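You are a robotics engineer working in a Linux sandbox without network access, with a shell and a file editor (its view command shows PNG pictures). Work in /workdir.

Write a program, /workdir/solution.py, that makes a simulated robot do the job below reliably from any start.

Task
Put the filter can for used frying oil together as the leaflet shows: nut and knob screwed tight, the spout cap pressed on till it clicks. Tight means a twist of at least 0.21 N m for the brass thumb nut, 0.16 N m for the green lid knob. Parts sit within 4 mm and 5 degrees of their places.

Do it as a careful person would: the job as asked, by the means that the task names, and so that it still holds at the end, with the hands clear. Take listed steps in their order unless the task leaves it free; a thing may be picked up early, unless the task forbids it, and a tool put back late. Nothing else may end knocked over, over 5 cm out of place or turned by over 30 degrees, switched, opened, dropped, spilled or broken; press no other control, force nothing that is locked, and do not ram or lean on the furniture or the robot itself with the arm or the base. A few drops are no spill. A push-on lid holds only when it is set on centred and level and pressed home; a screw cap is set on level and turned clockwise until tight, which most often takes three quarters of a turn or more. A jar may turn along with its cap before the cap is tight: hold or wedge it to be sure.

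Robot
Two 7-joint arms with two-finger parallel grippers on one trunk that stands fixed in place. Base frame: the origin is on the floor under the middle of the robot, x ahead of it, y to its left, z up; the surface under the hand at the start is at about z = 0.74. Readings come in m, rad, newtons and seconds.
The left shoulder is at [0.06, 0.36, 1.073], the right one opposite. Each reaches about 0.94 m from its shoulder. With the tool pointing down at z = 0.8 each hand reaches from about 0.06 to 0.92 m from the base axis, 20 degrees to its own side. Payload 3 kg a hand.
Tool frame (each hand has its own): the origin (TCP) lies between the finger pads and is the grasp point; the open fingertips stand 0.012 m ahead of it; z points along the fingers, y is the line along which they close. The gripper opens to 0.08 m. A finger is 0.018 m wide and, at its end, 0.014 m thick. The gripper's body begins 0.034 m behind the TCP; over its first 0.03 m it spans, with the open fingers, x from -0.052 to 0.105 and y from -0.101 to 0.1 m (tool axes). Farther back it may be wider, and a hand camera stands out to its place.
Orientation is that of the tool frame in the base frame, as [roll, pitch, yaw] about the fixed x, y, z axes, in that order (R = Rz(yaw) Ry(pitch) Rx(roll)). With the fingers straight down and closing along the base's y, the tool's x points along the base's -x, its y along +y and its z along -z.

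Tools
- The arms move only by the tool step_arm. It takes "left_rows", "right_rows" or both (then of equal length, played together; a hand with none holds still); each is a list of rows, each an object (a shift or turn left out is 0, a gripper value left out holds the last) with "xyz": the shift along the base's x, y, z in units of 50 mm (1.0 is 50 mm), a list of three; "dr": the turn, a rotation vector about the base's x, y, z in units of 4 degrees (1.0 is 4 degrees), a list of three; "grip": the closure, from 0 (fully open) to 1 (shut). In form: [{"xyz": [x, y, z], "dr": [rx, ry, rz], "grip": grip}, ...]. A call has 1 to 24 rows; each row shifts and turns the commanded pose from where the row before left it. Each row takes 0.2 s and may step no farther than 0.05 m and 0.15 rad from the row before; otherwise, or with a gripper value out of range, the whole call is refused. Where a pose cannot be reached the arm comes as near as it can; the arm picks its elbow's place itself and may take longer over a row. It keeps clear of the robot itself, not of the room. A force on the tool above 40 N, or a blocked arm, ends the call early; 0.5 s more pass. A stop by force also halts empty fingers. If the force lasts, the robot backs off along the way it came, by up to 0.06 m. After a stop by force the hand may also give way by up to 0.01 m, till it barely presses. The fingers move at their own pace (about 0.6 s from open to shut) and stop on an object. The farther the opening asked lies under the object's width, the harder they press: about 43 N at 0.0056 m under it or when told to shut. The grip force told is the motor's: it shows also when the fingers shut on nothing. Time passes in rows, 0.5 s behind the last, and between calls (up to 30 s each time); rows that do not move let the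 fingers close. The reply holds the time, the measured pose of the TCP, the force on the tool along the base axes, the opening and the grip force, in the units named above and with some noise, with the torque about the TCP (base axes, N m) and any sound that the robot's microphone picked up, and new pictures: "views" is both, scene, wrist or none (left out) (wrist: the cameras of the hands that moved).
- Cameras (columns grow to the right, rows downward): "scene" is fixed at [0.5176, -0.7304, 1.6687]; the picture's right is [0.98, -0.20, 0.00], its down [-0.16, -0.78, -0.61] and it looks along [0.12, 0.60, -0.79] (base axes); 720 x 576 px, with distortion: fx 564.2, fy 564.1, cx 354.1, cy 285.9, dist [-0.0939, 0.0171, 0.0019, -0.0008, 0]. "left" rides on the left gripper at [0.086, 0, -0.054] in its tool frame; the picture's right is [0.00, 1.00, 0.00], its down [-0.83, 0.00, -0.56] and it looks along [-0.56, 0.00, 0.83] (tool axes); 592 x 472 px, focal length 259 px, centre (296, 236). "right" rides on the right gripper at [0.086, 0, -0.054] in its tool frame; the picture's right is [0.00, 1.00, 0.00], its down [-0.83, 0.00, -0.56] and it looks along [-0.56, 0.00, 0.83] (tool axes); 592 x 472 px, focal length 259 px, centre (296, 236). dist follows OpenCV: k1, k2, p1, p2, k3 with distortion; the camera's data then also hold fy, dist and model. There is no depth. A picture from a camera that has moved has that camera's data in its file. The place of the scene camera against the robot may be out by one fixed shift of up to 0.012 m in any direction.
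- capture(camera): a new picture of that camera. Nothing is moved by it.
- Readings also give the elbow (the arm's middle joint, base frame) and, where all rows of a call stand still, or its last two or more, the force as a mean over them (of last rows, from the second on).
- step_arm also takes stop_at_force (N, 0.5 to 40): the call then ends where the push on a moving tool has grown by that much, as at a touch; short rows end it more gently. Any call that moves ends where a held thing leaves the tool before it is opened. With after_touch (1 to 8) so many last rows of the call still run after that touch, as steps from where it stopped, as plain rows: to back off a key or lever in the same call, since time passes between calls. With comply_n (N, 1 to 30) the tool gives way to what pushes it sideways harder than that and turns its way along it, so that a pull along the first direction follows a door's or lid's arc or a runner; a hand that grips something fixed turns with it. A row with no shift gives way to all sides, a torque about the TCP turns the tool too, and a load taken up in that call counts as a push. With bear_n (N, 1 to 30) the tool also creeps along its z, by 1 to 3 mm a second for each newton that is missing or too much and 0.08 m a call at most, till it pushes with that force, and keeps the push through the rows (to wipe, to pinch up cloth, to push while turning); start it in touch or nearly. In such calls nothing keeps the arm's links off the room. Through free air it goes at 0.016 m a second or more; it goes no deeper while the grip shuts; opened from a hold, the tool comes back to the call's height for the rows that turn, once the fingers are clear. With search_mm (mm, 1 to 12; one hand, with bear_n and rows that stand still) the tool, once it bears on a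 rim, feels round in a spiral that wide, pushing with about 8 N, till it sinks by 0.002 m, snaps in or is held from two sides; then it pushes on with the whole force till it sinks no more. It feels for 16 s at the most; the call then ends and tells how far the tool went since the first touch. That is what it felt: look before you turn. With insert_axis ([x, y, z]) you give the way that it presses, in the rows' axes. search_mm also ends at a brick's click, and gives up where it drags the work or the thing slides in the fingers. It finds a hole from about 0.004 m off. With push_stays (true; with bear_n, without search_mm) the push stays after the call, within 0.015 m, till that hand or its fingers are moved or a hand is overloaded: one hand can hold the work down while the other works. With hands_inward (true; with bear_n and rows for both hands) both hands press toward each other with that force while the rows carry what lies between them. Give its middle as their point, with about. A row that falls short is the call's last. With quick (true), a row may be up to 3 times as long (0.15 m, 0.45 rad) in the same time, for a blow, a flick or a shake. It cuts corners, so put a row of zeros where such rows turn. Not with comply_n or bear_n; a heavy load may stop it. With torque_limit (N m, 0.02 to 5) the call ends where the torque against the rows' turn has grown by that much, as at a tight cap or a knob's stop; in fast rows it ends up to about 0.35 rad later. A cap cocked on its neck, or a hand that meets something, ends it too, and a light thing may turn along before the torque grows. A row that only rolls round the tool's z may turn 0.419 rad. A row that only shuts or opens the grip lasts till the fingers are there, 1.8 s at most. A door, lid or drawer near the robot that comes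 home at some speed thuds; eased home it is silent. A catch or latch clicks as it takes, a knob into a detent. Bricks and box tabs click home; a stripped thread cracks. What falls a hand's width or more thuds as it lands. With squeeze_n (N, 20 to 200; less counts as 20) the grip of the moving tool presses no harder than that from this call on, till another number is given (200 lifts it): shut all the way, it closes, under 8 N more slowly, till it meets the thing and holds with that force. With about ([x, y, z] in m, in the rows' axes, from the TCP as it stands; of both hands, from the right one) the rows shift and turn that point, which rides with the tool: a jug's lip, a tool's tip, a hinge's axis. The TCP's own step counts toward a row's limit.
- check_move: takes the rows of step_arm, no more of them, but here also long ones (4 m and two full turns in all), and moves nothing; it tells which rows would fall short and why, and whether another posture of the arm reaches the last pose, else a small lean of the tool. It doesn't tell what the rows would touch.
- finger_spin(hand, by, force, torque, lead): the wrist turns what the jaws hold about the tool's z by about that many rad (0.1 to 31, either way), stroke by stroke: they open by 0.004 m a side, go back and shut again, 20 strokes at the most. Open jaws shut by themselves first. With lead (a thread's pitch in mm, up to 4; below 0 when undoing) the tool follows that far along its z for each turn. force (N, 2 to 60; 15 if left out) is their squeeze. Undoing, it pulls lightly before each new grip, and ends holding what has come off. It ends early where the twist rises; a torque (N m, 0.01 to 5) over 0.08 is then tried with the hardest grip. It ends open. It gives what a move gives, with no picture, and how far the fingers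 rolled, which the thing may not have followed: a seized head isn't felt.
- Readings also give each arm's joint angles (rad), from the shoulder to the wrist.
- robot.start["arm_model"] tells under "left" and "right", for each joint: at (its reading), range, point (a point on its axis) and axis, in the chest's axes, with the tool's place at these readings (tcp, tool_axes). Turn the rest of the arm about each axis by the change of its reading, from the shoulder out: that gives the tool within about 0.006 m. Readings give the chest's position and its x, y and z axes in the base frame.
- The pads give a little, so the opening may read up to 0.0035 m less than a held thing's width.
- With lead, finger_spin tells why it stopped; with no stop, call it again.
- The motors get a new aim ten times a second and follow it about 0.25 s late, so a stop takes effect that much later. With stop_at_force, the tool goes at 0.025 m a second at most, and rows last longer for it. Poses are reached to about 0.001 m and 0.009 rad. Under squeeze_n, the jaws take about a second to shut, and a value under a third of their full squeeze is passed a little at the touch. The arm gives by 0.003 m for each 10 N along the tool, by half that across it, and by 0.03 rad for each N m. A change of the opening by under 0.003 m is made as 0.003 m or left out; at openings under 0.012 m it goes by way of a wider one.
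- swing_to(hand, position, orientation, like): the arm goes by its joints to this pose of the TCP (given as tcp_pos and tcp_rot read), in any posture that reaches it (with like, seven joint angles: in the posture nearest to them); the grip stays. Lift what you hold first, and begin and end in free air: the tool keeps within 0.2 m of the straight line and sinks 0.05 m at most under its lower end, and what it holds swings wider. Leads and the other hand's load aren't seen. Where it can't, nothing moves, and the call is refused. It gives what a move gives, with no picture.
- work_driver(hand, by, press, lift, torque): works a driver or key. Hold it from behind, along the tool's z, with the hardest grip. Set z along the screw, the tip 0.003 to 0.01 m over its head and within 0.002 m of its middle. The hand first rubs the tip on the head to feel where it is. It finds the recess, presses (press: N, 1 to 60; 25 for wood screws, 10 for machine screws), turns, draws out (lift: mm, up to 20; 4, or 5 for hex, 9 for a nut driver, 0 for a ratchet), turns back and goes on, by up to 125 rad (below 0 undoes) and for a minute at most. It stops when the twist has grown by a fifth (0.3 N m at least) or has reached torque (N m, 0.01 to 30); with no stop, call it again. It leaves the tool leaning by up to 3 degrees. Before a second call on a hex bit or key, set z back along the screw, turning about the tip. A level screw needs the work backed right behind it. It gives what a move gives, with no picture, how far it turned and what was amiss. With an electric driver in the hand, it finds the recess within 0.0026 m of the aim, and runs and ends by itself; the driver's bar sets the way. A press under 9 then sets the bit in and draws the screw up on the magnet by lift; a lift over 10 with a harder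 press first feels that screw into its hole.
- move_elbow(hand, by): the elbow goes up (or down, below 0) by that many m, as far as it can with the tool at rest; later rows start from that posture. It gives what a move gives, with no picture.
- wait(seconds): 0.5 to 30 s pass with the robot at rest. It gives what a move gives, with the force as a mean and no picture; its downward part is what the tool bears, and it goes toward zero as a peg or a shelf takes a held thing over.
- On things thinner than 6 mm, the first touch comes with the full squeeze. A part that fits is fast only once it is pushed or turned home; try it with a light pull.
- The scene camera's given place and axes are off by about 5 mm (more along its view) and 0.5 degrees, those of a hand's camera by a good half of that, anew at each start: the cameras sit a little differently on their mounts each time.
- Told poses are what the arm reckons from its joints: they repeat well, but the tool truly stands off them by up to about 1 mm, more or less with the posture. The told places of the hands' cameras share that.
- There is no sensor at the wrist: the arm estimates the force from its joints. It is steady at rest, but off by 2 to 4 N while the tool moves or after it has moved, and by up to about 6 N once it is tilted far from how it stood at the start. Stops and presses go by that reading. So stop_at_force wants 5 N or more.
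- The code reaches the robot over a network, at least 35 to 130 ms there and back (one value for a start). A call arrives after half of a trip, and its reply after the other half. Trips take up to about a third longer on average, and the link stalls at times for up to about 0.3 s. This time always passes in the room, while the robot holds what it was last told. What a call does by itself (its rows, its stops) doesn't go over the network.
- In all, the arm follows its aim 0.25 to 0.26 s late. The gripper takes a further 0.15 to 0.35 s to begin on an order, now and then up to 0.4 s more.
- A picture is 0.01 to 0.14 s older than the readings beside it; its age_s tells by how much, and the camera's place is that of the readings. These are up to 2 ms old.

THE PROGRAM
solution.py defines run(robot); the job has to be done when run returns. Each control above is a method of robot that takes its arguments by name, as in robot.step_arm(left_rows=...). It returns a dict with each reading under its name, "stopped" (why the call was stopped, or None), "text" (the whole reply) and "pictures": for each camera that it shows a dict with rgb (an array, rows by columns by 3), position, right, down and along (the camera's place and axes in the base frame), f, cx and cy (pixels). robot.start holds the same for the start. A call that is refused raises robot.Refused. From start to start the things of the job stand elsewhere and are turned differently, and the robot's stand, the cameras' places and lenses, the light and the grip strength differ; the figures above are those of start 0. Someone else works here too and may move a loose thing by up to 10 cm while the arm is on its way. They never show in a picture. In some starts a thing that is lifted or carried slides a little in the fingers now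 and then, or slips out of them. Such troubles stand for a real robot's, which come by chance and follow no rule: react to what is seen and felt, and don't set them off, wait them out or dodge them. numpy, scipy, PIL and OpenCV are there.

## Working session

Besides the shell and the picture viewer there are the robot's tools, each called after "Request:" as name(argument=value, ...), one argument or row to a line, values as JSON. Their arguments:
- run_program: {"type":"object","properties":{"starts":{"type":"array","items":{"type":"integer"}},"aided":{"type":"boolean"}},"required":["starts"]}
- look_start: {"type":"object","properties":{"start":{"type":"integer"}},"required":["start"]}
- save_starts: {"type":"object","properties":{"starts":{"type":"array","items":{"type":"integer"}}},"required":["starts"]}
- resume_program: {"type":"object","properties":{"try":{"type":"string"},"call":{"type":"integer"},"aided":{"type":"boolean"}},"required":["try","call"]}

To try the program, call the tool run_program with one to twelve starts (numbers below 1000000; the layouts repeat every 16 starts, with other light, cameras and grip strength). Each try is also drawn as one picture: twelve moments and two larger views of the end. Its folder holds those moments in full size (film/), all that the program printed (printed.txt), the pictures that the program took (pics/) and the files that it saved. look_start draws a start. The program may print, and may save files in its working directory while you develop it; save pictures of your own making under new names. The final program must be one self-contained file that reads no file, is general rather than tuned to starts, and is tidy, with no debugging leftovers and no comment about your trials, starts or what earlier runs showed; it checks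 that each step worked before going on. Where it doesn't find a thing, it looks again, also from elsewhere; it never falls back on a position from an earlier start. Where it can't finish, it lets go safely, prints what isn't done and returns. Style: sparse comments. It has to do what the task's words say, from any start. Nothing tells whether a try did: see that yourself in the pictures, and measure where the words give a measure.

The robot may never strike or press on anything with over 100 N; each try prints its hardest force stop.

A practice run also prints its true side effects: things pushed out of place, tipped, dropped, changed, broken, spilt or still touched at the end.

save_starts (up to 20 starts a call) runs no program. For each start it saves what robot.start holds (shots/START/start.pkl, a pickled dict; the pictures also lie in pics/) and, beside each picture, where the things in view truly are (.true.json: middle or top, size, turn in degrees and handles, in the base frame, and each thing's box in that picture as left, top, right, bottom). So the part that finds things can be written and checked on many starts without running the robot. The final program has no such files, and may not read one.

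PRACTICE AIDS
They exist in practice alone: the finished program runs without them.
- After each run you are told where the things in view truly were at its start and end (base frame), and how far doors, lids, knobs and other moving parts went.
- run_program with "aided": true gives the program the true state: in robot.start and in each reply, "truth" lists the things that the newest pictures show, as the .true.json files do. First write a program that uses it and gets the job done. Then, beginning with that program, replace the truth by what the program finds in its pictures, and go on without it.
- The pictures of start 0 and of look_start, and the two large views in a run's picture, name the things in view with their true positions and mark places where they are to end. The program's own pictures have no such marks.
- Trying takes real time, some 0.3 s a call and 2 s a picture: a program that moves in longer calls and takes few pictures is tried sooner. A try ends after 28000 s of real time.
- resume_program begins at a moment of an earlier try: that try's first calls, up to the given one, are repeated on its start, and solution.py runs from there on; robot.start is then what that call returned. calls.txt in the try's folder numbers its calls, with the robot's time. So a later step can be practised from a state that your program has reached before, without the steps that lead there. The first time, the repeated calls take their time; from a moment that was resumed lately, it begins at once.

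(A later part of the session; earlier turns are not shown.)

```bash
cd /workdir && cat src/d_fit.py src/e_find.py
```

```text
def seen_contour(part, pose, view, others):
    spacing = 3.5 * norm(part.middle(pose) - view.eye) / view.f
    points, tangents, sides = part.contour(pose, view.eye, spacing)
    keep = view.shows(points) & ~part.hides(pose, points, view.eye)
    for other, place in others:
        keep &= ~other.hides(place, points, view.eye)
    return points[keep], tangents[keep], sides[keep]


def shift_to_fit(part, pose, views, others, span):
    """The pose, shifted along the table by up to span to where its edges fit best."""
    steps = np.linspace(-span, span, 21)
    shifts = np.array([(x, y, 0) for x in steps for y in steps])
    score = -norm(shifts, axis=1) / span
    for view in views:
        points, tangents, sides = seen_contour(part, pose, view, others)
        if len(points):
            uv, n, slope = view.across(points, tangents)
            off = shifts @ slope.T
            s, c = view.contrast(uv, n, sides, int(min(np.abs(off).max(), 80)) + 1)
            c = cv2.GaussianBlur(c, (9, 1), 1.5)
            score += c[np.arange(len(uv)), np.clip(np.rint((off - s[0]) * 2).astype(int), 0, len(s) - 1)].sum(1)
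    return Pose(pose.foot + shifts[score.argmax()], pose.axis)


def fit(part, guess, views, others=(), give=(0.01, 0.01, 0.004), lean=(0.1, 0.1, 0.1), axes=np.eye(3),
        reaches=(5, 4, 3, 2, 2, 2)):
    """Fits a part's edges to the pictures; give and lean tell how sure the guess is, along and about axes."""
    prior = np.zeros((6, 6))
    prior[:3, :3], prior[3:, 3:] = (axes * vec(*give) ** -2) @ axes.T, (axes * vec(*lean) ** -2) @ axes.T
    pose, moved = guess, np.zeros(6)
    for reach in reaches:
        J, misfit = [np.zeros((0, 6))], [np.zeros(0)]
        for view in views:
            points, tangents, sides = seen_contour(part, pose, view, others)
            if len(points):
                uv, n, slope = view.across(points, tangents)
                off, strength = view.edges(uv, n, sides, reach)
                sure = strength / (0.3 * reach)
                J.append(np.c_[slope, np.cross(points - part.middle(pose), slope)] * sure[:, None])
                misfit.append(off * sure)
        across = np.eye(3) - np.outer(pose.axis, pose.axis)
        J = np.vstack(J)
        moved += robust_step(np.c_[J[:, :3], J[:, 3:] @ across], np.concatenate(misfit), prior, moved)
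        axis = rot(moved[3:]) @ guess.axis
        pose = Pose(part.middle(guess) + moved[:3] - axis * part.height / 2, axis)
    return pose


def support(part, pose, views, others=()):
    """For each edge point that ought to show, how well the pictures bear it out, from 0 to 1."""
    found = [np.zeros(0)]
    for view in views:
        points, tangents, sides = seen_contour(part, pose, view, others)
        if len(points):
            off, strength = view.edges(*view.across(points, tangents)[:2], sides, 2)
            found.append(strength * np.exp(-0.5 * (off / 1.1) ** 2))
    return np.concatenate(found)


def quality(part, pose, views, others=()):
    found = support(part, pose, views, others)
    return found.sum() / (len(found) + 5)
LIKE_ENOUGH, SURE = 0.52, 0.72
CELL = 0.0025
XS, YS = np.arange(0.2, 1.1, CELL), np.arange(-0.8, 0.82, CELL)
GRID = np.stack(np.meshgrid(XS, YS, [0.0], indexing="ij"), -1)[:, :, 0]


def from_above(view, image, z):
    """The image as it falls on the level z of the grid, and where it does."""
    uv = view.pixel(GRID + z * UP)
    known = (sample(view.free.astype(np.float32), uv) > 0.99) & view.inside(uv)
    return sample(image.astype(np.float32), uv), known.astype(np.float32)


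def share_from_above(views, colour, z):
    maps = [from_above(view, view.mask(colour), z) for view in views]
    return sum(m * known for m, known in maps) / (sum(known for _, known in maps) + 0.01)


def over(image, kernel):
    return cv2.filter2D(np.float32(image), -1, np.float32(kernel))


def peaks(score, spots):
    while score.max() > 0.06:
        spot = spots[np.unravel_index(score.argmax(), score.shape)]
        score[norm(flat(spots - spot), axis=2) < 0.03] = 0
        yield spot


def colour_spots(part, views, heights):
    """The likeliest middles of a small part, by its colour, at the heights above the table."""
    n = int(2.3 * part.radius / CELL)
    radius = np.hypot(*np.mgrid[-n:n + 1, -n:n + 1]) * CELL / part.radius
    core, around = (zone / zone.sum() for zone in (radius < 1, (radius > 1.7) & (radius < 2.3)))
    scores = []
    for height in heights:
        maps = [from_above(view, view.mask(part.name), TABLE + height) for view in views]
        coloured, known = sum(m * known for m, known in maps), sum(known for _, known in maps)
        scores.append(over(coloured, core - around) / (over(known, core) + 0.3))
    return peaks(np.max(scores, 0), GRID + (TABLE + heights[np.argmax(scores, 0), None]) * UP)


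def level_poses(part, views, base):
    """The likeliest poses of a large part that stands level on that base, by its rim."""
    r, h = max(part.outline, key=lambda corner: corner @ [1, 0.02])
    n = int(1.1 * r / CELL)
    x, y = np.mgrid[-n:n + 1, -n:n + 1] * CELL
    band = np.exp(-0.5 * ((np.hypot(x, y) - r) / CELL) ** 2)
    edges, seen = 0, 0
    for view in views:
        grey, known = from_above(view, np.log(view.tones[..., 0] + 15), base + h)
        slope = cv2.Sobel(grey, -1, 1, 0) * 1j + cv2.Sobel(grey, -1, 0, 1)
        edges, seen = edges + slope ** 2 / (np.abs(slope) ** 2 + 0.3) * known, seen + known
    along = np.exp(2j * np.arctan2(y, x))
    score = (over(edges.real, band * along.real) + over(edges.imag, band * along.imag)) / band.sum()
    score /= over(seen, band / band.sum()) + 0.3
    return [Pose(spot, UP) for spot in islice(peaks(score, GRID + base * UP), 4)]


def rim_poses(part, views):
    """The poses in which one of a large part's rings would be one of the pictures' ellipses, the likeliest first."""
    found = []
    for view in views:
        for (middle, axis), (rings, sign) in product(view.circles(), ((part.rings, 1), (part.under, -1))):
            for r, h in part.outline[list(rings)]:
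                if r > 0.05:
                    ring = view.eye + r * (middle + circle(32) @ swing(UP, axis).T)
                    found.append((on_lines(ring, views), Pose(view.eye + r * middle - h * sign * axis, sign * axis)))
    return [pose for _, pose in sorted(found, key=lambda f: -f[0])]


def on_lines(points, views):
    """How near the points come to lines in all the pictures."""
    near = []
    for view in views:
        uv = view.pixel(points)
        near.append(np.exp(-sample(view.off_lines, uv) ** 2 / 8)[view.inside(uv)])
    near = np.concatenate(near)
    return near.sum() / (len(near) + 20)


def colour_match(part, pose, views, others):
    """How well the part's colour fills its outline and, for a small part, keeps within it."""
    both, either, middle = 0, 1, part.middle(pose)
    for view in views:
        if view.shows(middle[None])[0]:
            drawn = np.zeros(view.free.shape, np.uint8)
            hull = cv2.convexHull(np.rint(view.pixel(part.surface(pose)) * 8).astype(np.int32))
            cv2.fillConvexPoly(drawn, hull, 1, shift=3)
            inside, depth = drawn > 0, (middle - view.eye) @ view.axes[:, 2]
            if part.small:
                cv2.polylines(drawn, [hull], True, 1, int(np.clip(part.radius * view.f / depth, 2, 30)), shift=3)
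            v, u = np.nonzero(drawn & view.free)
            v, u = v[::len(v) // 400 + 1], u[::len(u) // 400 + 1]
            seen = np.ones(len(u), bool)
            for other, place in others if part.small else ():
                seen &= ~other.hides(place, view.eye + (depth - 0.7 * part.radius) * view.ray(np.c_[u, v]), view.eye)
            coloured, inside, weight = view.mask(part.name)[v, u], inside[v, u], 1 / depth / (len(u) + 1)
            both += 100 * weight * (coloured & inside & seen).sum()
            either += 100 * weight * ((coloured | inside) & seen).sum()
    return both / either


def resting_poses(part, spot, ground):
    """The usual ways in which a small part rests at the spot, each with a bonus for being likely."""
    under = ground(spot + part.radius * circle(16))
    ways = [(UP, 0.04)] + [(-UP, 0)] * (part is not CARTRIDGE)
    ways += [(unit(way + 0.25 * UP * (part is KNOB)), 0) for way in circle(12)]
    if np.ptp(under) > 0 and part is CARTRIDGE:
        ways.append((unit(UP - 0.16 * unit((under - under.mean()) @ circle(16))), 0.03))
    for axis, bonus in ways:
        yield at_spot(part, axis, spot, under.min() if abs(axis[2]) < 0.5 else under.mean()), bonus


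def odd_poses(part, spot, ground):
    """Poses at all sorts of tilts, for a small part that rests on or against something."""
    for tilt, count in ((0, 1), (30, 6), (60, 10), (90, 12), (120, 10), (150, 6), (180, 1))[:4 if part is CARTRIDGE else 7]:
        for way in circle(count):
            axis = np.sin(tilt * DEG) * way + np.cos(tilt * DEG) * UP
            yield at_spot(part, axis, spot, ground(spot[None])[0]), 0.02 if tilt == 0 else -0.02


def at_spot(part, axis, spot, floor):
    """The part with its middle at the spot; if that is near the floor, with its lowest point on it."""
    pose = Pose(spot - part.height / 2 * axis, axis)
    gap = part.lowest(pose) - floor
    return Pose(pose.foot - gap * UP * (gap < 0.012), axis)


def best_fit(part, guesses, views, ground, others):
    """The score and the pose of the best fit from the most promising guesses."""
    ranked = []
    for guess, bonus in guesses:
        pose = shift_to_fit(part, guess, views, others, 0.012)
        ranked.append((likeness(part, pose, views, others) + bonus, pose, bonus))
    best = (0, None)
    for _, pose, bonus in sorted(ranked, key=lambda r: -r[0])[:5]:
        height = 0.003 if part.lowest(pose) < TABLE + 0.012 else 0.01
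        pose = fit(part, pose, views, others, give=(0.01, 0.01, height), lean=(0.15, 0.15, 0.25))
        pose = levelled(part, pose, views, ground, others)
        best = max(best, (likeness(part, pose, views, others) + bonus, pose), key=lambda b: b[0])
    return best


def settle(part, spot, views, ground, others, thorough=True):
    """The score and the pose of a small part, with its middle near the spot, that explain the pictures best."""
    best = (0, None)
    if spot[2] < TABLE + 0.05:
        best = best_fit(part, resting_poses(part, flat(spot) + TABLE * UP, ground), views, ground, others)
    if thorough and best[0] < SURE:
        best = max(best, best_fit(part, odd_poses(part, spot, ground), views, ground, others), key=lambda b: b[0])
    score, pose = best
    if part is CARTRIDGE and pose and pose.axis[2] < 0:
        pose = Pose(pose.at(part.height), -pose.axis)
    return score, pose


def rim_fits(part, guesses, views, ground, others):
    """Scores and poses of a large part, fitted from those guesses that differ."""
    tried = []
    for guess in guesses:
        if all(norm(guess.foot - other.foot) + 0.07 * norm(guess.axis - other.axis) > 0.008 for other in tried):
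            tried.append(guess)
            pose = shift_to_fit(part, guess, views, others, 0.015)
            pose = fit(part, pose, views, others, give=(0.01, 0.01, 0.008), lean=(0.15,) * 3, reaches=(7, 4, 3, 2, 2))
            yield likeness(part, pose, views, others) - 0.05 * (not stands(pose)), levelled(part, pose, views, ground, others)


def levelled(part, pose, views, ground, others):
    """The pose fitted again as standing flat on one end, if that is how the part seems to stand."""
    middle, axis = part.middle(pose), np.sign(pose.axis[2]) * UP
    under = ground(middle + (part.radius - 2 * MM) * circle(24))
    level = flat(middle) + (under[0] + part.height / 2) * UP
    if between(axis, pose.axis) > (20 if part.radius < 0.02 else 3) * DEG or np.ptp(under) or middle[2] > level[2] + 5 * MM:
        return pose
    guess = Pose(level - part.height / 2 * axis, axis)
    return fit(part, guess, views, others, give=(0.005, 0.005, 0.05 * MM), lean=(1e-4,) * 3, reaches=(3, 2, 2))


def wrong_end(pose, views):
    """How much speaks against the cap being this way round: its top is even, its open end is shaded inside."""
    disc = np.vstack([r * circle(12) for r in vec(2, 4.5, 7) * MM]) @ swing(UP, pose.axis).T
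    votes = []
    for view in views:
        facing = unit(view.eye - CAP.middle(pose)) @ pose.axis
        end = pose.at(CAP.height * (facing > 0)) + disc
        if abs(facing) > 0.35 and view.shows(end).all():
            spread = sample(view.colours[..., 0], view.pixel(end)).std()
            votes.append(np.clip((spread - 0.11) / 0.05, -1, 1) * np.sign(facing))
    return max(0, np.mean(votes)) if votes else 0


def likeness(part, pose, views, others):
    edges, colour = quality(part, pose, views, others), colour_match(part, pose, views, others)
    if part is CAP:
        edges -= 0.4 * wrong_end(pose, views)
    return (edges + colour) / 2 if part.small else edges * min(1, colour / 0.45)


def find_table(views):
    """The x of the table's near edge, the y of its right edge and the y of the wall on its left."""
    maps = [from_above(view, view.colours[..., ::2], TABLE) for view in views]
    known = sum(known for _, known in maps)
    top = sum(m * known[..., None] for m, known in maps) / np.where(known > 0, known, np.nan)[..., None]

    def edge(rows, places, outer, inner):
        step = np.median(np.nan_to_num(np.abs(rows[4:] - rows[:-4]).sum(2)), 1)
        step *= (places[2:-2] - outer) * (places[2:-2] - inner) < 0
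        return places[2 + step.argmax()] if step.max() > 0.25 else outer

    sideways = top[(XS > 0.35) & (XS < 0.85)].swapaxes(0, 1)
    return edge(top[:, abs(YS) < 0.5], XS, 0.2, 0.4), edge(sideways, YS, -0.8, -0.5), edge(sideways, YS, 0.82, 0.5)


def find_board(views, colour):
    """The corners of a drying board, or None."""
    mask = np.uint8(share_from_above(views, colour, TABLE + BOARD) > 0.55)
    mask = cv2.morphologyEx(mask, cv2.MORPH_OPEN, np.ones((5, 5), np.uint8))
    outlines = [c for c in cv2.findContours(mask, cv2.RETR_EXTERNAL, cv2.CHAIN_APPROX_SIMPLE)[0]
                if cv2.contourArea(c) * CELL ** 2 > 0.003]
    if outlines:
        return GRID[0, 0, :2] + cv2.boxPoints(cv2.minAreaRect(np.vstack(outlines)))[:, ::-1] * CELL
    return None


def find_leaflet(views):
    """The middle of the leaflet's lower edge, and the level direction in which it leans away."""
    paper = np.float32(share_from_above(views, "paper", TABLE))
    along, found = np.linspace(-0.2, 0.2, 41)[:, None], []
    middles = GRID[(XS > 0.7) & (XS < 1.03)][:, abs(YS + 0.22) < 0.4][:, ::4].reshape(-1, 1, 3)
    for away in heading(np.arange(-10, 11) * DEG):
        line = middles + along * np.cross(UP, away)

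        def cover(depth):
            return sample(paper, ((line + depth * away - GRID[0, 0]) / CELL)[..., 1::-1]).mean(1)

        score = (cover(0.004) + cover(0.02)) / 2 - cover(-0.005) - 1.5 * (middles[:, 0, 0] - 0.8)
        score[cover(0.004) - cover(-0.005) < 0.4] = -np.inf
        found.append((score.max(), middles[score.argmax(), 0] + TABLE * UP, away))
    score, foot, away = max(found, key=lambda f: f[0])
    return (foot, away) if np.isfinite(score) else None


def find_spout(foot, views, others, known):
    """The level direction from the can's axis to its spout, near the known one unless that is zero."""
    ways, score = circle(360), 0
    for view, (line, bright) in product(views, ((SPOUT_LINE, 1), (HANDLE_LINE, -1))):
        points = foot + line[:, :1, None] * ways + line[:, 1:, None] * UP
        aside = unit(np.cross(np.gradient(points, axis=0), view.eye - points))
        a, b, c, d = (bright * sample(view.colours[..., 0], view.pixel(points + s * aside)) for s in vec(-12, -4, 4, 12) * MM)
        cream = bright * (sample(np.float32(view.mask("can")), view.pixel(points)) - 0.5)
        points = points.reshape(-1, 3)
        seen = view.shows(points)
        for part, pose in others:
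            seen &= ~part.hides(pose, points, view.eye)
        score += ((np.clip(np.minimum(b - a, c - d), 0, 0.5) + 0.15 * cream) * seen.reshape(a.shape)).sum(0)
    return ways[(sum(np.roll(score, k) for k in range(-2, 3)) + 25 * ways @ known).argmax()]
```

```bash
cd /workdir && cat src/f_arm.py src/g_scene.py
```

```text
# The hand behind its fingers, as boxes in the tool's frame: palm, plug, camera, wrist.
BODY_BOXES = np.array([
    [(-22, -101, -60), (22, 101, -34)], [(-32, -103, -115), (32, 103, -50)], [(-52, -18, -85), (-25, 18, -46)],
    [(25, -10, -95), (75, 10, -60)], [(72, -20, -90), (113, 20, -48)], [(-75, -75, -160), (75, 75, -122)],
    [(-55, -55, -290), (55, 55, -105)]]) * MM
# The forearm as balls: from the wrist toward the elbow, and along the wrist's hinge toward the robot's middle.
FOREARM_BALLS, FOREARM_RADIUS = np.array([(0, 0), (0, 70), (90, 55), (180, 15)]) * MM, 0.068
ROLL_MIDDLE, ROLL_SPAN = -0.785, 2.6

Posture = namedtuple("Posture", "stretch bend roll balls")


def shoulder(name):
    return vec(0.06, 0.36 * SIDE[name], 1.073)


def posture(name, p, R):
    """The arm's stretch, its wrist's bend, its last joint's angle from mid-range and its forearm, with the elbow up."""
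    z = R[:, 2]
    neck = p - 0.207 * z - shoulder(name)
    forearm = unit(flat(neck))
    for _ in range(3):
        out = unit(forearm - (forearm @ z) * z)
        wrist = neck - 0.088 * out
        stretch = norm(wrist)
        dip = np.arccos(min((stretch ** 2 + 0.0476) / (0.7856 * stretch), 1)) + 0.2116 - np.arcsin(wrist[2] / stretch)
        forearm = np.cos(dip) * unit(flat(wrist)) - np.sin(dip) * UP
    roll = SIDE[name] * np.arctan2(-out @ R[:, 1], -out @ R[:, 0])
    balls = shoulder(name) + wrist + FOREARM_BALLS @ [-forearm, SIDE[name] * np.cross(z, out)]
    return Posture(stretch, between(forearm, z) * np.sign(out @ flat(neck)), wrap(roll - ROLL_MIDDLE), balls)


def strain(name, p, R):
    """How awkward a pose is for the arm; infinite where it is out of reach."""
    stretch, bend, roll, _ = posture(name, p, R)
    if not (0.3 < stretch < 0.712 and 0.25 < bend < 2.2 and abs(roll) < ROLL_SPAN):
        return np.inf
    across = -SIDE[name] * (p[1] - 0.1 * R[1, 2])
    return (max(0, (stretch - 0.65) / 0.04, (0.46 - stretch) / 0.08) ** 2 + (max(0, across - 0.1) / 0.06) ** 2
            + (max(0, 0.6 - bend) / 0.3) ** 2 + (roll / ROLL_SPAN) ** 4)


def way(name, start, end, stride):
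    """Poses from start to end, turning the way round that the last joint allows."""
    (p0, R0), (p1, R1) = start, end
    lean0, lean1 = (rotvec(swing(-UP, R[:, 2])) for R in (R0, R1))
    yaw0, yaw1 = bearing(-(rot(-lean0) @ R0)[:, 0]), bearing(-(rot(-lean1) @ R1)[:, 0])
    rolled = SIDE[name] * (posture(name, *end).roll - posture(name, *start).roll)
    turn = rolled + wrap(yaw1 - yaw0 - rolled)
    count = int(max(norm(p1 - p0) / stride, (abs(turn) + norm(lean1 - lean0)) / min(4 * stride, 0.14))) + 1
    return [(p0 + t * (p1 - p0), rot(lean0 + t * (lean1 - lean0)) @ rot((yaw0 + t * turn) * UP) @ DOWN)
            for t in np.linspace(0, 1, count + 1)]


def row(shift=(0, 0, 0), turn=(0, 0, 0)):
    return {"xyz": [float(s) / 0.05 for s in shift], "dr": [float(t) / (4 * DEG) for t in turn]}


def hand_boxes(opening, load=None, shut=None):
    """The hand and its load as boxes; with shut, the fingers fill all their way from that opening on."""
    fingers = FINGER_BOXES[:4] + np.outer([shut or opening, opening], [0, 0.5, 0])
    boxes = [fingers, np.sort(fingers * [1, -1, 1], axis=1), BODY_BOXES]
    if load:
        points = load.part.surface(load.hold)
        boxes.append([[points.min(0), points.max(0)]])
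    return np.vstack(boxes)


def box_points(boxes, count=2):
    shares = np.array(list(product(np.linspace(0, 1, count), repeat=3)))
    return (boxes[:, :1] + shares * (boxes[:, 1:] - boxes[:, :1])).reshape(-1, 3)


# A held part, its pose in the tool's frame, and the pose that the hand's camera then makes of it.
Load = namedtuple("Load", "part hold seen")


class Arm:
    """One arm with its gripper and camera."""

    def __init__(self, robot, name, readings):
        self.robot, self.name, self.readings = robot, name, readings
        self.camera = Camera(robot.start["pictures"][name])
        self.load, self.sounds = None, []

    def read(self, key):
        return np.array(self.readings[f"{self.name}_{key}"], float)

    @property
    def p(self):
        return self.read("tcp_pos")

    @property
    def R(self):
        return Rotation.from_euler("xyz", self.read("tcp_rot")).as_matrix()

    @property
    def opening(self):
        return float(self.read("opening"))

    def call(self, control, **arguments):
        try:
            self.readings.update(control(**arguments))
        except self.robot.Refused as refusal:
            raise Trouble(refusal) from refusal
        self.sounds += [line for line in self.readings["text"].splitlines() if line.startswith("heard")]

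    def step(self, rows, **options):
        """Plays the rows; returns why they were stopped, if they were."""
        for k in range(0, len(rows), 24):
            self.call(self.robot.step_arm, **{self.name + "_rows": rows[k:k + 24]}, **options)
            if self.readings["stopped"]:
                break
        stopped = self.readings["stopped"]
        if self.load and self.opening < max(0.5 * MM, grip_for(self.load.part, self.load.hold).width - 6 * MM):
            lost, self.load = self.load.part, None
            raise Lost(f"the {lost.name} slipped out of the fingers")
        return stopped

    def follow(self, poses):
        stopped = self.step([row(p1 - p0, rotvec(R1 @ R0.T)) for (p0, R0), (p1, R1) in zip(poses, poses[1:])])
        if stopped:
            raise Lost(stopped)

    def shift(self, by, stride=0.01):
        self.follow(way(self.name, (self.p, self.R), (self.p + by, self.R), stride))

    def move(self, p, R, within=0.4 * MM, stride=0.02):
        """Goes straight to the pose and takes out what error is left."""
        for _ in range(4):
            if norm(self.p - p) < within and norm(rotvec(R @ self.R.T)) < 12 * within:
                return
            self.follow(way(self.name, (self.p, self.R), (p, R), stride))
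        if norm(self.p - p) > within + 2 * MM or norm(rotvec(R @ self.R.T)) > 12 * within + 0.03:
            raise Trouble(f"the {self.name} hand fell short of its aim")

    def feel(self, by, stride=1.5 * MM, force=6):
        """Shifts the tool until it touches something; returns whether it did."""
        count = int(norm(by) / stride) + 1
        return bool(self.step([row(by / count)] * count, stop_at_force=force))

    def grip(self, opening):
        self.load = None
        self.step([{"grip": float(np.clip(1 - opening / 0.08, 0, 1))}])

    def raise_elbow(self):
        rolled = self.read("joint angles")[6] - ROLL_MIDDLE - posture(self.name, self.p, self.R).roll
        if abs(rolled) > 0.25 or abs(self.read("elbow")[1]) > 0.42:
            self.call(self.robot.move_elbow, hand=self.name, by=0.3)

    def look(self):
        self.step([row()], views="wrist")
        return View(self.readings["pictures"][self.name]["rgb"], self.camera, self.p, self.R, self.opening, self.load)
ALOFT = TABLE + 0.06


class Scene:
    """What is known of the things on the table."""

    def __init__(self):
        self.poses, self.fitted = {}, [CAN]
        self.boards, self.leaflet, self.spout = [], None, 0 * UP
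        self.front, self.right, self.wall = 0.35, -0.55, 0.55

    def ground(self, points):
        z = np.full(len(points), TABLE)
        for a, b, _, d in self.boards:
            shares = np.linalg.solve(np.c_[b - a, d - a], (points[:, :2] - a).T)
            z[((shares > 0) & (shares < 1)).all(0)] = TABLE + BOARD
        return z

    def others(self, part):
        return [(other, pose) for other, pose in self.poses.items() if other is not part]

    def top(self):
        """The uppermost large part of the can as it stands."""
        return [part for part in self.fitted if not part.small][-1]

    def due(self):
        return next((part for part in STEPS if part not in self.fitted), None)

    def height(self):
        return TABLE + max(part.seat + part.height for part in self.fitted)

    def seat(self, part):
        """Where a part belongs."""
        middle = flat(self.poses[self.top()].foot)
        return Pose(middle + SPOUT_REACH * self.spout * (part in (CAP, SPOUT)) + (TABLE + part.seat) * UP, UP)

    def put_can(self, middle):
        for part in self.fitted:
            self.poses[part] = Pose(flat(middle) + (TABLE + part.seat) * UP, UP)
        if CAP in self.fitted:
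            self.poses[CAP] = self.seat(CAP)

    def rides(self, part):
        """Whether the part goes where the can goes."""
        return part in self.fitted or part.lowest(self.poses[part]) > ALOFT

    def shift_can(self, by):
        self.poses = {part: Pose(foot + flat(by) * self.rides(part), axis) for part, (foot, axis) in self.poses.items()}

    def in_place(self, part):
        """Whether the part is on the can as it is when let go there."""
        if part not in self.poses:
            return False
        off = self.poses[part].foot - self.seat(part).foot
        high = (GRIPS[part].rest if part in THREADS else 0) + 2.5 * MM
        tilt = (8 if part.small else 4) * DEG
        return norm(off[:2]) < 8 * MM and -2.5 * MM < off[2] < high and self.poses[part].tilt() < tilt

    def cocked(self, part):
        """Whether the part is the sieve, inside the bowl's rim but caught on it at one side."""
        off = self.poses[part].foot - self.seat(part).foot
        return part is SIEVE and norm(off[:2]) < 9 * MM and abs(off[2]) < 14 * MM and self.poses[part].tilt() < 13 * DEG

    def may_be_at(self, part, pose):
        """Whether the part could have come to rest at that pose."""
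        middle, low = part.middle(pose), part.lowest(pose)
        if part is self.top():
            return pose.tilt() < 5 * DEG and abs(low - TABLE - part.seat) < 0.025
        for other, place in self.others(part):
            nested = other.small != part.small or other in self.fitted and CAN in self.poses and not other.small
            if not nested and norm(middle - other.middle(place)) < (0.015 if part.small else 0.04):
                return False
        if low > TABLE + 0.025 and CAN in self.poses and not any(
                norm(flat(middle - place.foot)) < other.radius + 0.07 for other, place in self.others(part)):
            return False
        if low > ALOFT and CAN in self.poses and norm(flat(middle - self.poses[CAN].foot)) > 0.13:
            return False
        beside = self.leaflet and abs(middle[1] - self.leaflet[0][1]) > 0.27
        return (TABLE - 0.025 < low < self.height() + 0.03 and middle[0] > self.front and self.right < middle[1] < self.wall
                and self.beyond_leaflet(middle) < (0.12 if beside else 0.02))

    def locate(self, part, views, hint, thorough=True):
        """The score and the pose that explain the pictures best; unless thorough, a small part is on the table."""
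        others = self.others(part)

        def possible(pose):
            return self.may_be_at(part, pose)

        if part.small:
            heights = np.arange(0.012, 0.22, 0.015) if thorough else vec((BOARD + part.height) / 2)
            spots = chain([part.middle(hint)] if hint else [], colour_spots(part, views, heights))
            spots = islice((s for s in spots if possible(Pose(s - part.height / 2 * UP, UP))), 5)
            fits = (settle(part, spot, views, self.ground, others, thorough) for spot in spots)
        else:
            guesses = chain([hint] if hint else [], level_poses(part, views, TABLE + part.seat),
                            level_poses(part, views, TABLE + BOARD / 2), rim_poses(part, views))
            fits = islice(rim_fits(part, filter(possible, guesses), views, self.ground, others), 24)
        best = (0, None)
        for score, pose in fits:
            if score > best[0] and possible(pose):
                best = score, pose
            if best[0] > SURE + 0.06 * (not part.small):
                break
        return best

    def beyond_leaflet(self, points):
        if self.leaflet is None:
            return points[..., 0] - 0.95
        foot, away = self.leaflet
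        return (points - foot) @ away

    def cloud(self, without=None):
        """Points on everything that a hand has to keep clear of."""
        return np.vstack([self.can_cloud(without), self.rest_cloud(without)])

    def can_cloud(self, without=None):
        if CAN not in self.poses:
            return np.zeros((0, 3))
        points = [part.surface(pose) for part, pose in self.others(without) if self.rides(part)]
        tubes = self.seat(CAN).foot + np.vstack([SPOUT_LINE, HANDLE_LINE]) @ [self.spout, UP]
        points += [tubes + 0.009 * d for d in np.vstack([np.eye(3), -np.eye(3)])]
        return np.vstack(points + [SPOUT.surface(self.seat(SPOUT))])

    def rest_cloud(self, without=None):
        points = [np.zeros((0, 3))]
        points += [part.surface(pose) for part, pose in self.others(without) if not self.rides(part)]
        for corners in self.boards:
            shares = np.linspace(0, 1, 50)[:, None, None]
            edge = (corners + shares * (np.roll(corners, 1, 0) - corners)).reshape(-1, 2)
            points.append(np.c_[edge, np.full(len(edge), TABLE + BOARD - 2 * MM)])
        if self.leaflet:
            foot, away = self.leaflet
            rise = 0.5 * away + 0.866 * UP
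            points.append([foot - 0.008 * away + s * np.cross(UP, away) + t * rise
                           for s in np.arange(-0.25, 0.251, 0.0125) for t in np.arange(0, 0.33, 0.0125)])
        return np.vstack(points)

    def gap(self, cloud, name, boxes, p, R):
        """The least distance, up to 0.03 m, to anything from the forearm and the boxes at that pose of the tool."""
        balls = posture(name, p, R).balls
        tall = cloud[cloud[:, 2] > balls[:, 2].min() - 0.1]
        arm = min(cdist(tall, balls).min(initial=1), balls[:, 2].min() - TABLE - BOARD) - FOREARM_RADIUS
        local = (cloud - p) @ R
        local = local[((local > boxes[:, 0].min(0) - 0.03) & (local < boxes[:, 1].max(0) + 0.03)).all(1), None]
        outside = np.maximum(np.maximum(boxes[:, 0] - local, local - boxes[:, 1]), 0)
        corners = p + box_points(boxes) @ R.T
        return min(arm, np.sqrt((outside ** 2).sum(2).min(initial=0.03 ** 2)),
                   (corners[:, 2] - self.ground(corners)).min() + 3 * MM,
                   self.wall - 0.015 - max(corners[:, 1].max(), balls[:, 1].max() + FOREARM_RADIUS), 0.15 - self.beyond_leaflet(corners).max())

    def free_spots(self, part):
        """A few level places, roomy and between the arms, where the part may be put down; each with a cost."""
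        cloud = self.cloud(part)
        tall = cloud[:, 2] > TABLE + 0.05
        options, spots = [], []
        for x, y in product(np.arange(0.39 + part.radius, 0.72, 0.02), np.arange(-0.4, 0.41, 0.02)):
            distance = norm(cloud[:, :2] - (x, y), axis=1)
            room = distance.min() - part.radius
            if room > 0.012:
                cost = 20 * (0.115 - min(room, 0.05) - 0.5 * min(distance[tall].min(), 0.13)) + 3 * np.hypot(x - 0.5, y)
                options.append((cost, vec(x, y, self.ground(vec(x, y, 0)[None])[0])))
        for cost, spot in sorted(options, key=lambda o: o[0]):
            if len(spots) < 5 and all(norm(spot - other) > 0.07 for _, other in spots):
                spots.append((cost, spot))
        return spots
```

```bash
cd /workdir && cat src/h_plan.py
```

```text
# How a part is handled. Lengths in m from the part's axis and underside.
#   reach, tips: where the fingertips go; roll: the hand's outward lean along a sloping wall.
#   width: the opening on the part; wide: the opening to come and go with.
#   lean: the most that the hand may lean, about its closing line, when the part is put in.
#   meet, rest: how far above its seat the part first meets the can, and is let go.
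Grip = namedtuple("Grip", "reach tips roll width wide lean meet rest")
GRIPS, UNDERSIDE_GRIPS = (
    {part: Grip(*vec(*values) * [MM, MM, DEG, MM, MM, DEG, MM, MM]) for part, values in table.items()} for table in (
        {BOWL: (65.3, 59.5, 0, 2, 30, 12, 30, 0),
         CARTRIDGE: (0, 20.5, 0, 56.7, 67, 3, 41, 13.5),
         NUT: (0, 6.5, 0, 29.5, 44, 3, 12, 8),
         SIEVE: (57.7, 8.8, 13, 4.5, 30, 6, 24, 18),
         LID: (0, 18.5, 0, 25, 42, 26, 8, 0),
         KNOB: (0, 13.5, 0, 30.7, 46, 3, 12, 3),
         CAP: (0, 3, 0, 21, 36, 31, 13, 1)},
        {BOWL: (0, 12, 0, 67, 80, 0, 0, 0),
         LID: (54.8, 4.8, 0, 2, 16, 0, 0, 0)}))
# How far, in degrees, the hand may lean off a large part's axis on its top and on its underside.
MOST_LEAN = {(BOWL, False): 41, (BOWL, True): 56, (SIEVE, False): 1, (LID, False): 41, (LID, True): 41}
STEEPEST = 68 * DEG
BANDS = {CARTRIDGE: 14 * MM, NUT: 11.5 * MM, KNOB: 21 * MM, CAP: 10 * MM}
# A thumb screw: the height at which it is held, the lead of its thread, and the twist to feel,
# which leaves room for the error of the arm's reading.
Thread = namedtuple("Thread", "held lead twist")
THREADS = {NUT: Thread(19 * MM, 1.25 * MM, 0.35), KNOB: Thread(25 * MM, 0.95 * MM, 0.3)}
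HANDLE_WIDTH, HANDLE_WIDE = 0.0145, 0.044
HOVER, DETOUR_COST = 0.05, 10
SLIDES = [vec(x, y, 0) * MM for x in range(-210, 130, 35) for y in range(-90, 100, 30) if x or y]
SPINS = np.arange(24) * 15 * DEG
X, Y = np.eye(3)[:2]
CORNERS = box_points(BODY_BOXES)

Plan = namedtuple("Plan", "cost name hold R")


def lean_of(hold):
    return np.arctan2(hold.axis[0], -hold.axis[2])


def grip_for(part, hold):
    return UNDERSIDE_GRIPS[part] if part in UNDERSIDE_GRIPS and hold.axis[2] > 0 else GRIPS[part]


def pinched(part, hold):
    """The hold once the fingers have shut, which turns the part until it lies flat against their pads."""
    slope = np.sign(hold.foot[1]) * np.tan(grip_for(part, hold).roll) * Y
    return hold.out_of(0 * UP, swing(hold.axis, unit(unit(hold.axis * [1, 0, 1]) + slope)))


def holds(part, pose):
    """The poses in the tool's frame in which the part can be taken as it rests, each with a cost."""
    for lean in np.arange(-180, 180, 5) * DEG:
        R, below = rot(lean * Y) @ DOWN, abs(lean) > np.pi / 2
        cost = 3 * abs(lean) if stands(pose) else 6 * abs(lean) + 8 * max(0, abs(lean) - STEEPEST)
        if abs(abs(lean) - pose.tilt()) > STEEPEST:
            continue
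        if part.small and (not stands(pose) or abs(lean) > 36 * DEG):
            for back, along in product(vec(0, 3.5, 7) * MM, vec(0, 4, 8) * MM):
                toward_hand = (back + max(0, part.radius - 0.022)) * -R[:, 2] + along * np.sign(np.cos(lean)) * UP
                hold = Pose(0 * UP, UP).into(BANDS[part] * UP + toward_hand, R)
                yield cost + (back / 0.006) ** 2 + (along / 0.004) ** 2 + 3 * stands(pose), hold
        elif min(abs(lean), np.pi - abs(lean)) < MOST_LEAN.get((part, below), -1 if below else 36) * DEG:
            grip = (UNDERSIDE_GRIPS if below else GRIPS)[part]
            height = grip.tips + (10.5 * np.cos(lean) + 9 * abs(np.sin(lean)) * np.sign(np.cos(lean))) * MM
            # A rim that is far off may be taken aslant.
            slants = vec(0, 10, 20, 30) * DEG if grip.reach and stands(pose) else [0]
            for side, slant in product((1, -1) if grip.reach else (1,), slants):
                turn = rot(-side * (grip.roll + slant) * X) @ R
                yield cost + 12 * bool(slant) + 10 * slant, Pose(0 * UP, UP).into(vec(0, side * grip.reach, height), turn)


def grasps(part, pose):
    return [(cost, (name, hold)) for cost, hold in holds(part, pose) for name in SIDE]


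def frame(axis, across):
    y = unit(across - (across @ axis) * axis)
    return np.c_[np.cross(y, axis), y, axis]


def tool_poses(hold, pose):
    """Poses of the tool, all round the part's axis, that have the held part at that pose."""
    across = unit(np.cross(UP, pose.axis)) if pose.tilt() > 0.01 else Y
    there, held = frame(pose.axis, across), frame(hold.axis, Y)
    turns = [there @ rot(spin * UP) @ held.T for spin in SPINS]
    return [(pose.foot - R @ hold.foot, R) for R in turns]


def tool_pose(hold, pose, near):
    """The pose of the tool, turned least from near, that has the held part at that pose."""
    R = swing(near @ hold.axis, pose.axis) @ near
    return pose.foot - R @ hold.foot, R


def cheapest(options, extra):
    """The (cost, option) that is cheapest once extra(option), which is never negative, is added."""
    best = (np.inf, None)
    for cost, option in sorted(options, key=lambda o: o[0]):
        if cost >= best[0]:
            break
        best = min(best, (cost + extra(option), option), key=lambda b: b[0])
    return best


class Planner:
    """Chooses hands and their poses by reach and room."""

    def __init__(self, scene, cloud):
        self.scene, self.cloud = scene, cloud

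    def tightness(self, name, boxes, poses, least, ample=0.012):
        cost = 0
        for p, R in poses:
            gap = self.scene.gap(self.cloud, name, boxes, p, R)
            if gap < least:
                return np.inf
            cost = max(cost, 2 * max(0, 1 - gap / ample) ** 2)
        return cost

    def reach(self, name, part, hold, pose, least=2.5 * MM, bias=lambda p, R: 0):
        """The cost and the turn of the tool with which that hand best has the part at that pose."""
        boxes = hand_boxes(grip_for(part, hold).wide, shut=grip_for(part, hold).width)
        options = [(strain(name, p, R) + strain(name, p - HOVER * R[:, 2], R) + bias(p, R), (p, R))
                   for p, R in tool_poses(hold, pose)
                   if -R[2, 2] > np.cos(STEEPEST) and p[2] + (CORNERS @ R[2]).min() > TABLE]
        cost, best = cheapest(options, lambda o: self.tightness(
            name, boxes, [(o[0] - back * o[1][:, 2], o[1]) for back in (0, 0.02, HOVER)], least))
        return cost, best and best[1]

    def put_in(self, name, part, hold):
        """The cost and the turn of the tool for putting the held part into its place."""
        if abs(lean_of(hold)) > GRIPS[part].lean:
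            return np.inf, None
        # The cap's hand comes from the spout's side with its camera low, which leaves room for the other hand.
        if part is CAP and (SIDE[name] * self.scene.spout[1] < 0 or lean_of(hold) > 0):
            return np.inf, None
        pose = Pose(self.scene.seat(part).at(GRIPS[part].rest + 8 * MM * (part is SIEVE)), UP)
        # A part that is screwed on starts with the wrist wound back.
        return self.reach(name, part, hold, pose, 0.1 * MM,
                          lambda p, R: 2 * (part in THREADS) * (1 - SIDE[name] * posture(name, p, R).roll / ROLL_SPAN))

    def put_down(self, name, part, hold, spots):
        """The cost and the tool's pose for leaving the held part at one of the spots, as upright as may be."""
        lean, boxes, best = lean_of(hold), hand_boxes(grip_for(part, hold).wide), (np.inf, None)
        least = max(0, abs(lean) - STEEPEST)
        for tip in np.arange(least, min(abs(lean), 112 * DEG if part.small else 82 * DEG) + 0.01, 5 * DEG):
            level = swing(DOWN @ rot(np.sign(lean) * tip * Y) @ hold.axis, UP) @ DOWN
            pose = hold.out_of(0 * UP, level)
            offset = -flat(part.middle(pose)) - part.lowest(pose) * UP
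            if 8 * (tip - least) < best[0] and offset[2] + (CORNERS @ level[2]).min() > 0:
                options = [(cost + 8 * (tip - least) + strain(name, p, R) + strain(name, p + 0.1 * UP, R), (p, R))
                           for (cost, spot), turn in product(spots, rot(SPINS[::2, None] * UP))
                           for p, R in [(spot + turn @ offset, turn @ level)]]
                best = min(best, cheapest(options, lambda o: self.tightness(
                    name, boxes, [(o[0] + 3 * MM * UP - back * o[1][:, 2], o[1]) for back in (0, HOVER)], 3 * MM)),
                    key=lambda b: b[0])
        return best

    def direct(self, part, pose, options):
        """The best way to take the part that lets the same hand put it in."""
        def total(option):
            name, hold = option
            cost = self.put_in(name, part, pinched(part, hold))[0]
            return cost if cost == np.inf else cost + self.reach(name, part, hold, pose)[0]

        cost, best = cheapest(options, total)
        return best and Plan(cost, *best, self.reach(best[0], part, best[1], pose)[1])

    def detour(self, part, pose, options):
        """The best way to take the part so as to put it down again where it can be taken better."""
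        spots = self.good_spots(part)

        def total(option):
            name, hold = option
            cost = self.reach(name, part, hold, pose)[0]
            return cost if cost == np.inf else cost + self.put_down(name, part, pinched(part, hold), spots)[0]

        cost, best = cheapest(options if spots else [], total)
        return best and Plan(cost + DETOUR_COST, *best, self.reach(best[0], part, best[1], pose)[1])

    def good_spots(self, part):
        """The free spots from which the part can go straight into its place."""
        return [(cost, spot) for cost, spot in self.scene.free_spots(part)
                if self.direct(part, Pose(spot, UP), grasps(part, Pose(spot, UP)))]

    def take(self, part, options=None):
        pose = self.scene.poses[part]
        options = options or grasps(part, pose)
        plan = self.direct(part, pose, options)
        if self.scene.in_place(part) or plan and plan.cost < DETOUR_COST:
            return plan
        return min(filter(None, (plan, self.detour(part, pose, options))), key=lambda p: p.cost, default=None)

    def freeing_shift(self, part):
        """The nearest shift of the can after which the part can be taken and put in; or None."""
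        scene, pose = self.scene, self.scene.poses[part]
        bare = Planner(scene, scene.rest_cloud(part))
        usable = ((cost, (name, hold)) for cost, (name, hold) in sorted(grasps(part, pose), key=lambda o: o[0])
                  if scene.rides(part) or bare.reach(name, part, hold, pose)[0] < np.inf)
        options = list(islice(usable, 40))

        def helpful():
            for shift in sorted(SLIDES, key=norm):
                trial = copy(scene)
                trial.shift_can(shift)
                plan = self.slide(shift) and Planner(trial, trial.cloud(part)).take(part, options)
                if plan:
                    yield plan.cost + 20 * norm(shift), shift

        return cheapest(islice(helpful(), 6), lambda _: 0)[1] if options else None

    def slide(self, shift, names=SIDE):
        """The hand, and its pose on the can's handle, with which the can slides freely by shift; or None."""
        scene, boxes = self.scene, hand_boxes(HANDLE_WIDE)
        steps = np.linspace(0, 1, int(norm(shift) / 0.01) + 2)[1:, None] * shift
        rest, can = cKDTree(scene.rest_cloud()), scene.can_cloud()
        room = [rest.query(can + step, distance_upper_bound=0.02)[0].min() for step in steps]
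        if min(room) < min(0.008, rest.query(can)[0].min()):
            return None
        options = []
        for name, lean, half_turn in product(names, vec(30, 40, 50, 60) * DEG, (0, np.pi)):
            R = rot(lean * np.cross(scene.spout, UP)) @ rot((bearing(scene.spout) + half_turn) * UP) @ DOWN
            p = scene.seat(CAN).foot + (68 * UP - 82 * scene.spout) * MM - 0.025 * R[:, 2]
            poses = [(p - HOVER * R[:, 2], R), (p, R), (p + shift, R)]
            options.append((lean + sum(strain(name, *pose) for pose in poses), (name, p, R)))
        clear = Planner(scene, rest.data)

        def tight(option):
            name, p, R = option
            return (self.tightness(name, BODY_BOXES, [(p, R)], 3 * MM)
                    + clear.tightness(name, boxes, [(p + step, R) for step in [-HOVER * R[:, 2], *steps]], 5 * MM))

        return cheapest(options, tight)[1]

    def vantage(self, arm, part, pose, eyes, lowest, slant):
        """A pose of the hand from which the part shows well, from another side than from the eyes."""
        middle, boxes = part.middle(pose), hand_boxes(arm.opening, arm.load)
        outward, corners = unit(flat(middle - shoulder(arm.name))), box_points(boxes)
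        others = self.scene.others(part)
        options = []
        for yaw, lean, aim in product(SPINS[::2], vec(0, 15, 30, -25) * DEG, vec(34, 19, 4) * DEG):
            R = rot(lean * np.cross(outward, UP)) @ rot(yaw * UP) @ DOWN
            line = R @ vec(np.sin(aim), 0, -np.cos(aim))
            low = (corners - LENS) @ R[2]
            nearest = max(0.15 + 1.1 * part.radius, (lowest - middle[2] - low.min()) / line[2])
            for distance in (nearest, nearest + 0.06):
                p = middle + distance * line - R @ LENS
                cost = strain(arm.name, p, R) + 8 * distance + abs(lean) + 4 * (between(line, UP) - slant) ** 2
                cost += sum(3 * max(0, 1 - between(line, unit(eye - middle)) / 0.9) for eye in eyes)
                cost += 0.15 * norm(rotvec(R @ arm.R.T)) + 2 * (1 - abs(unit(flat(line)) @ pose.axis)) * (not stands(pose))
                options.append((cost, (p, R)))

        def hidden(option):
            tight = self.tightness(arm.name, boxes, [option], 0.015, 0.03)
            if tight == np.inf:
                return tight
            sight = Sight(arm.camera, *option, arm.opening, arm.load)
            points = part.contour(pose, sight.eye, 0.012)[0]
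            points = points[~part.hides(pose, points, sight.eye)]
            seen = sight.shows(points)
            for other, place in others:
                seen &= ~other.hides(place, points, sight.eye)
            return tight + 5 * (1 - seen.mean())

        return cheapest(options, hidden)[1]
```

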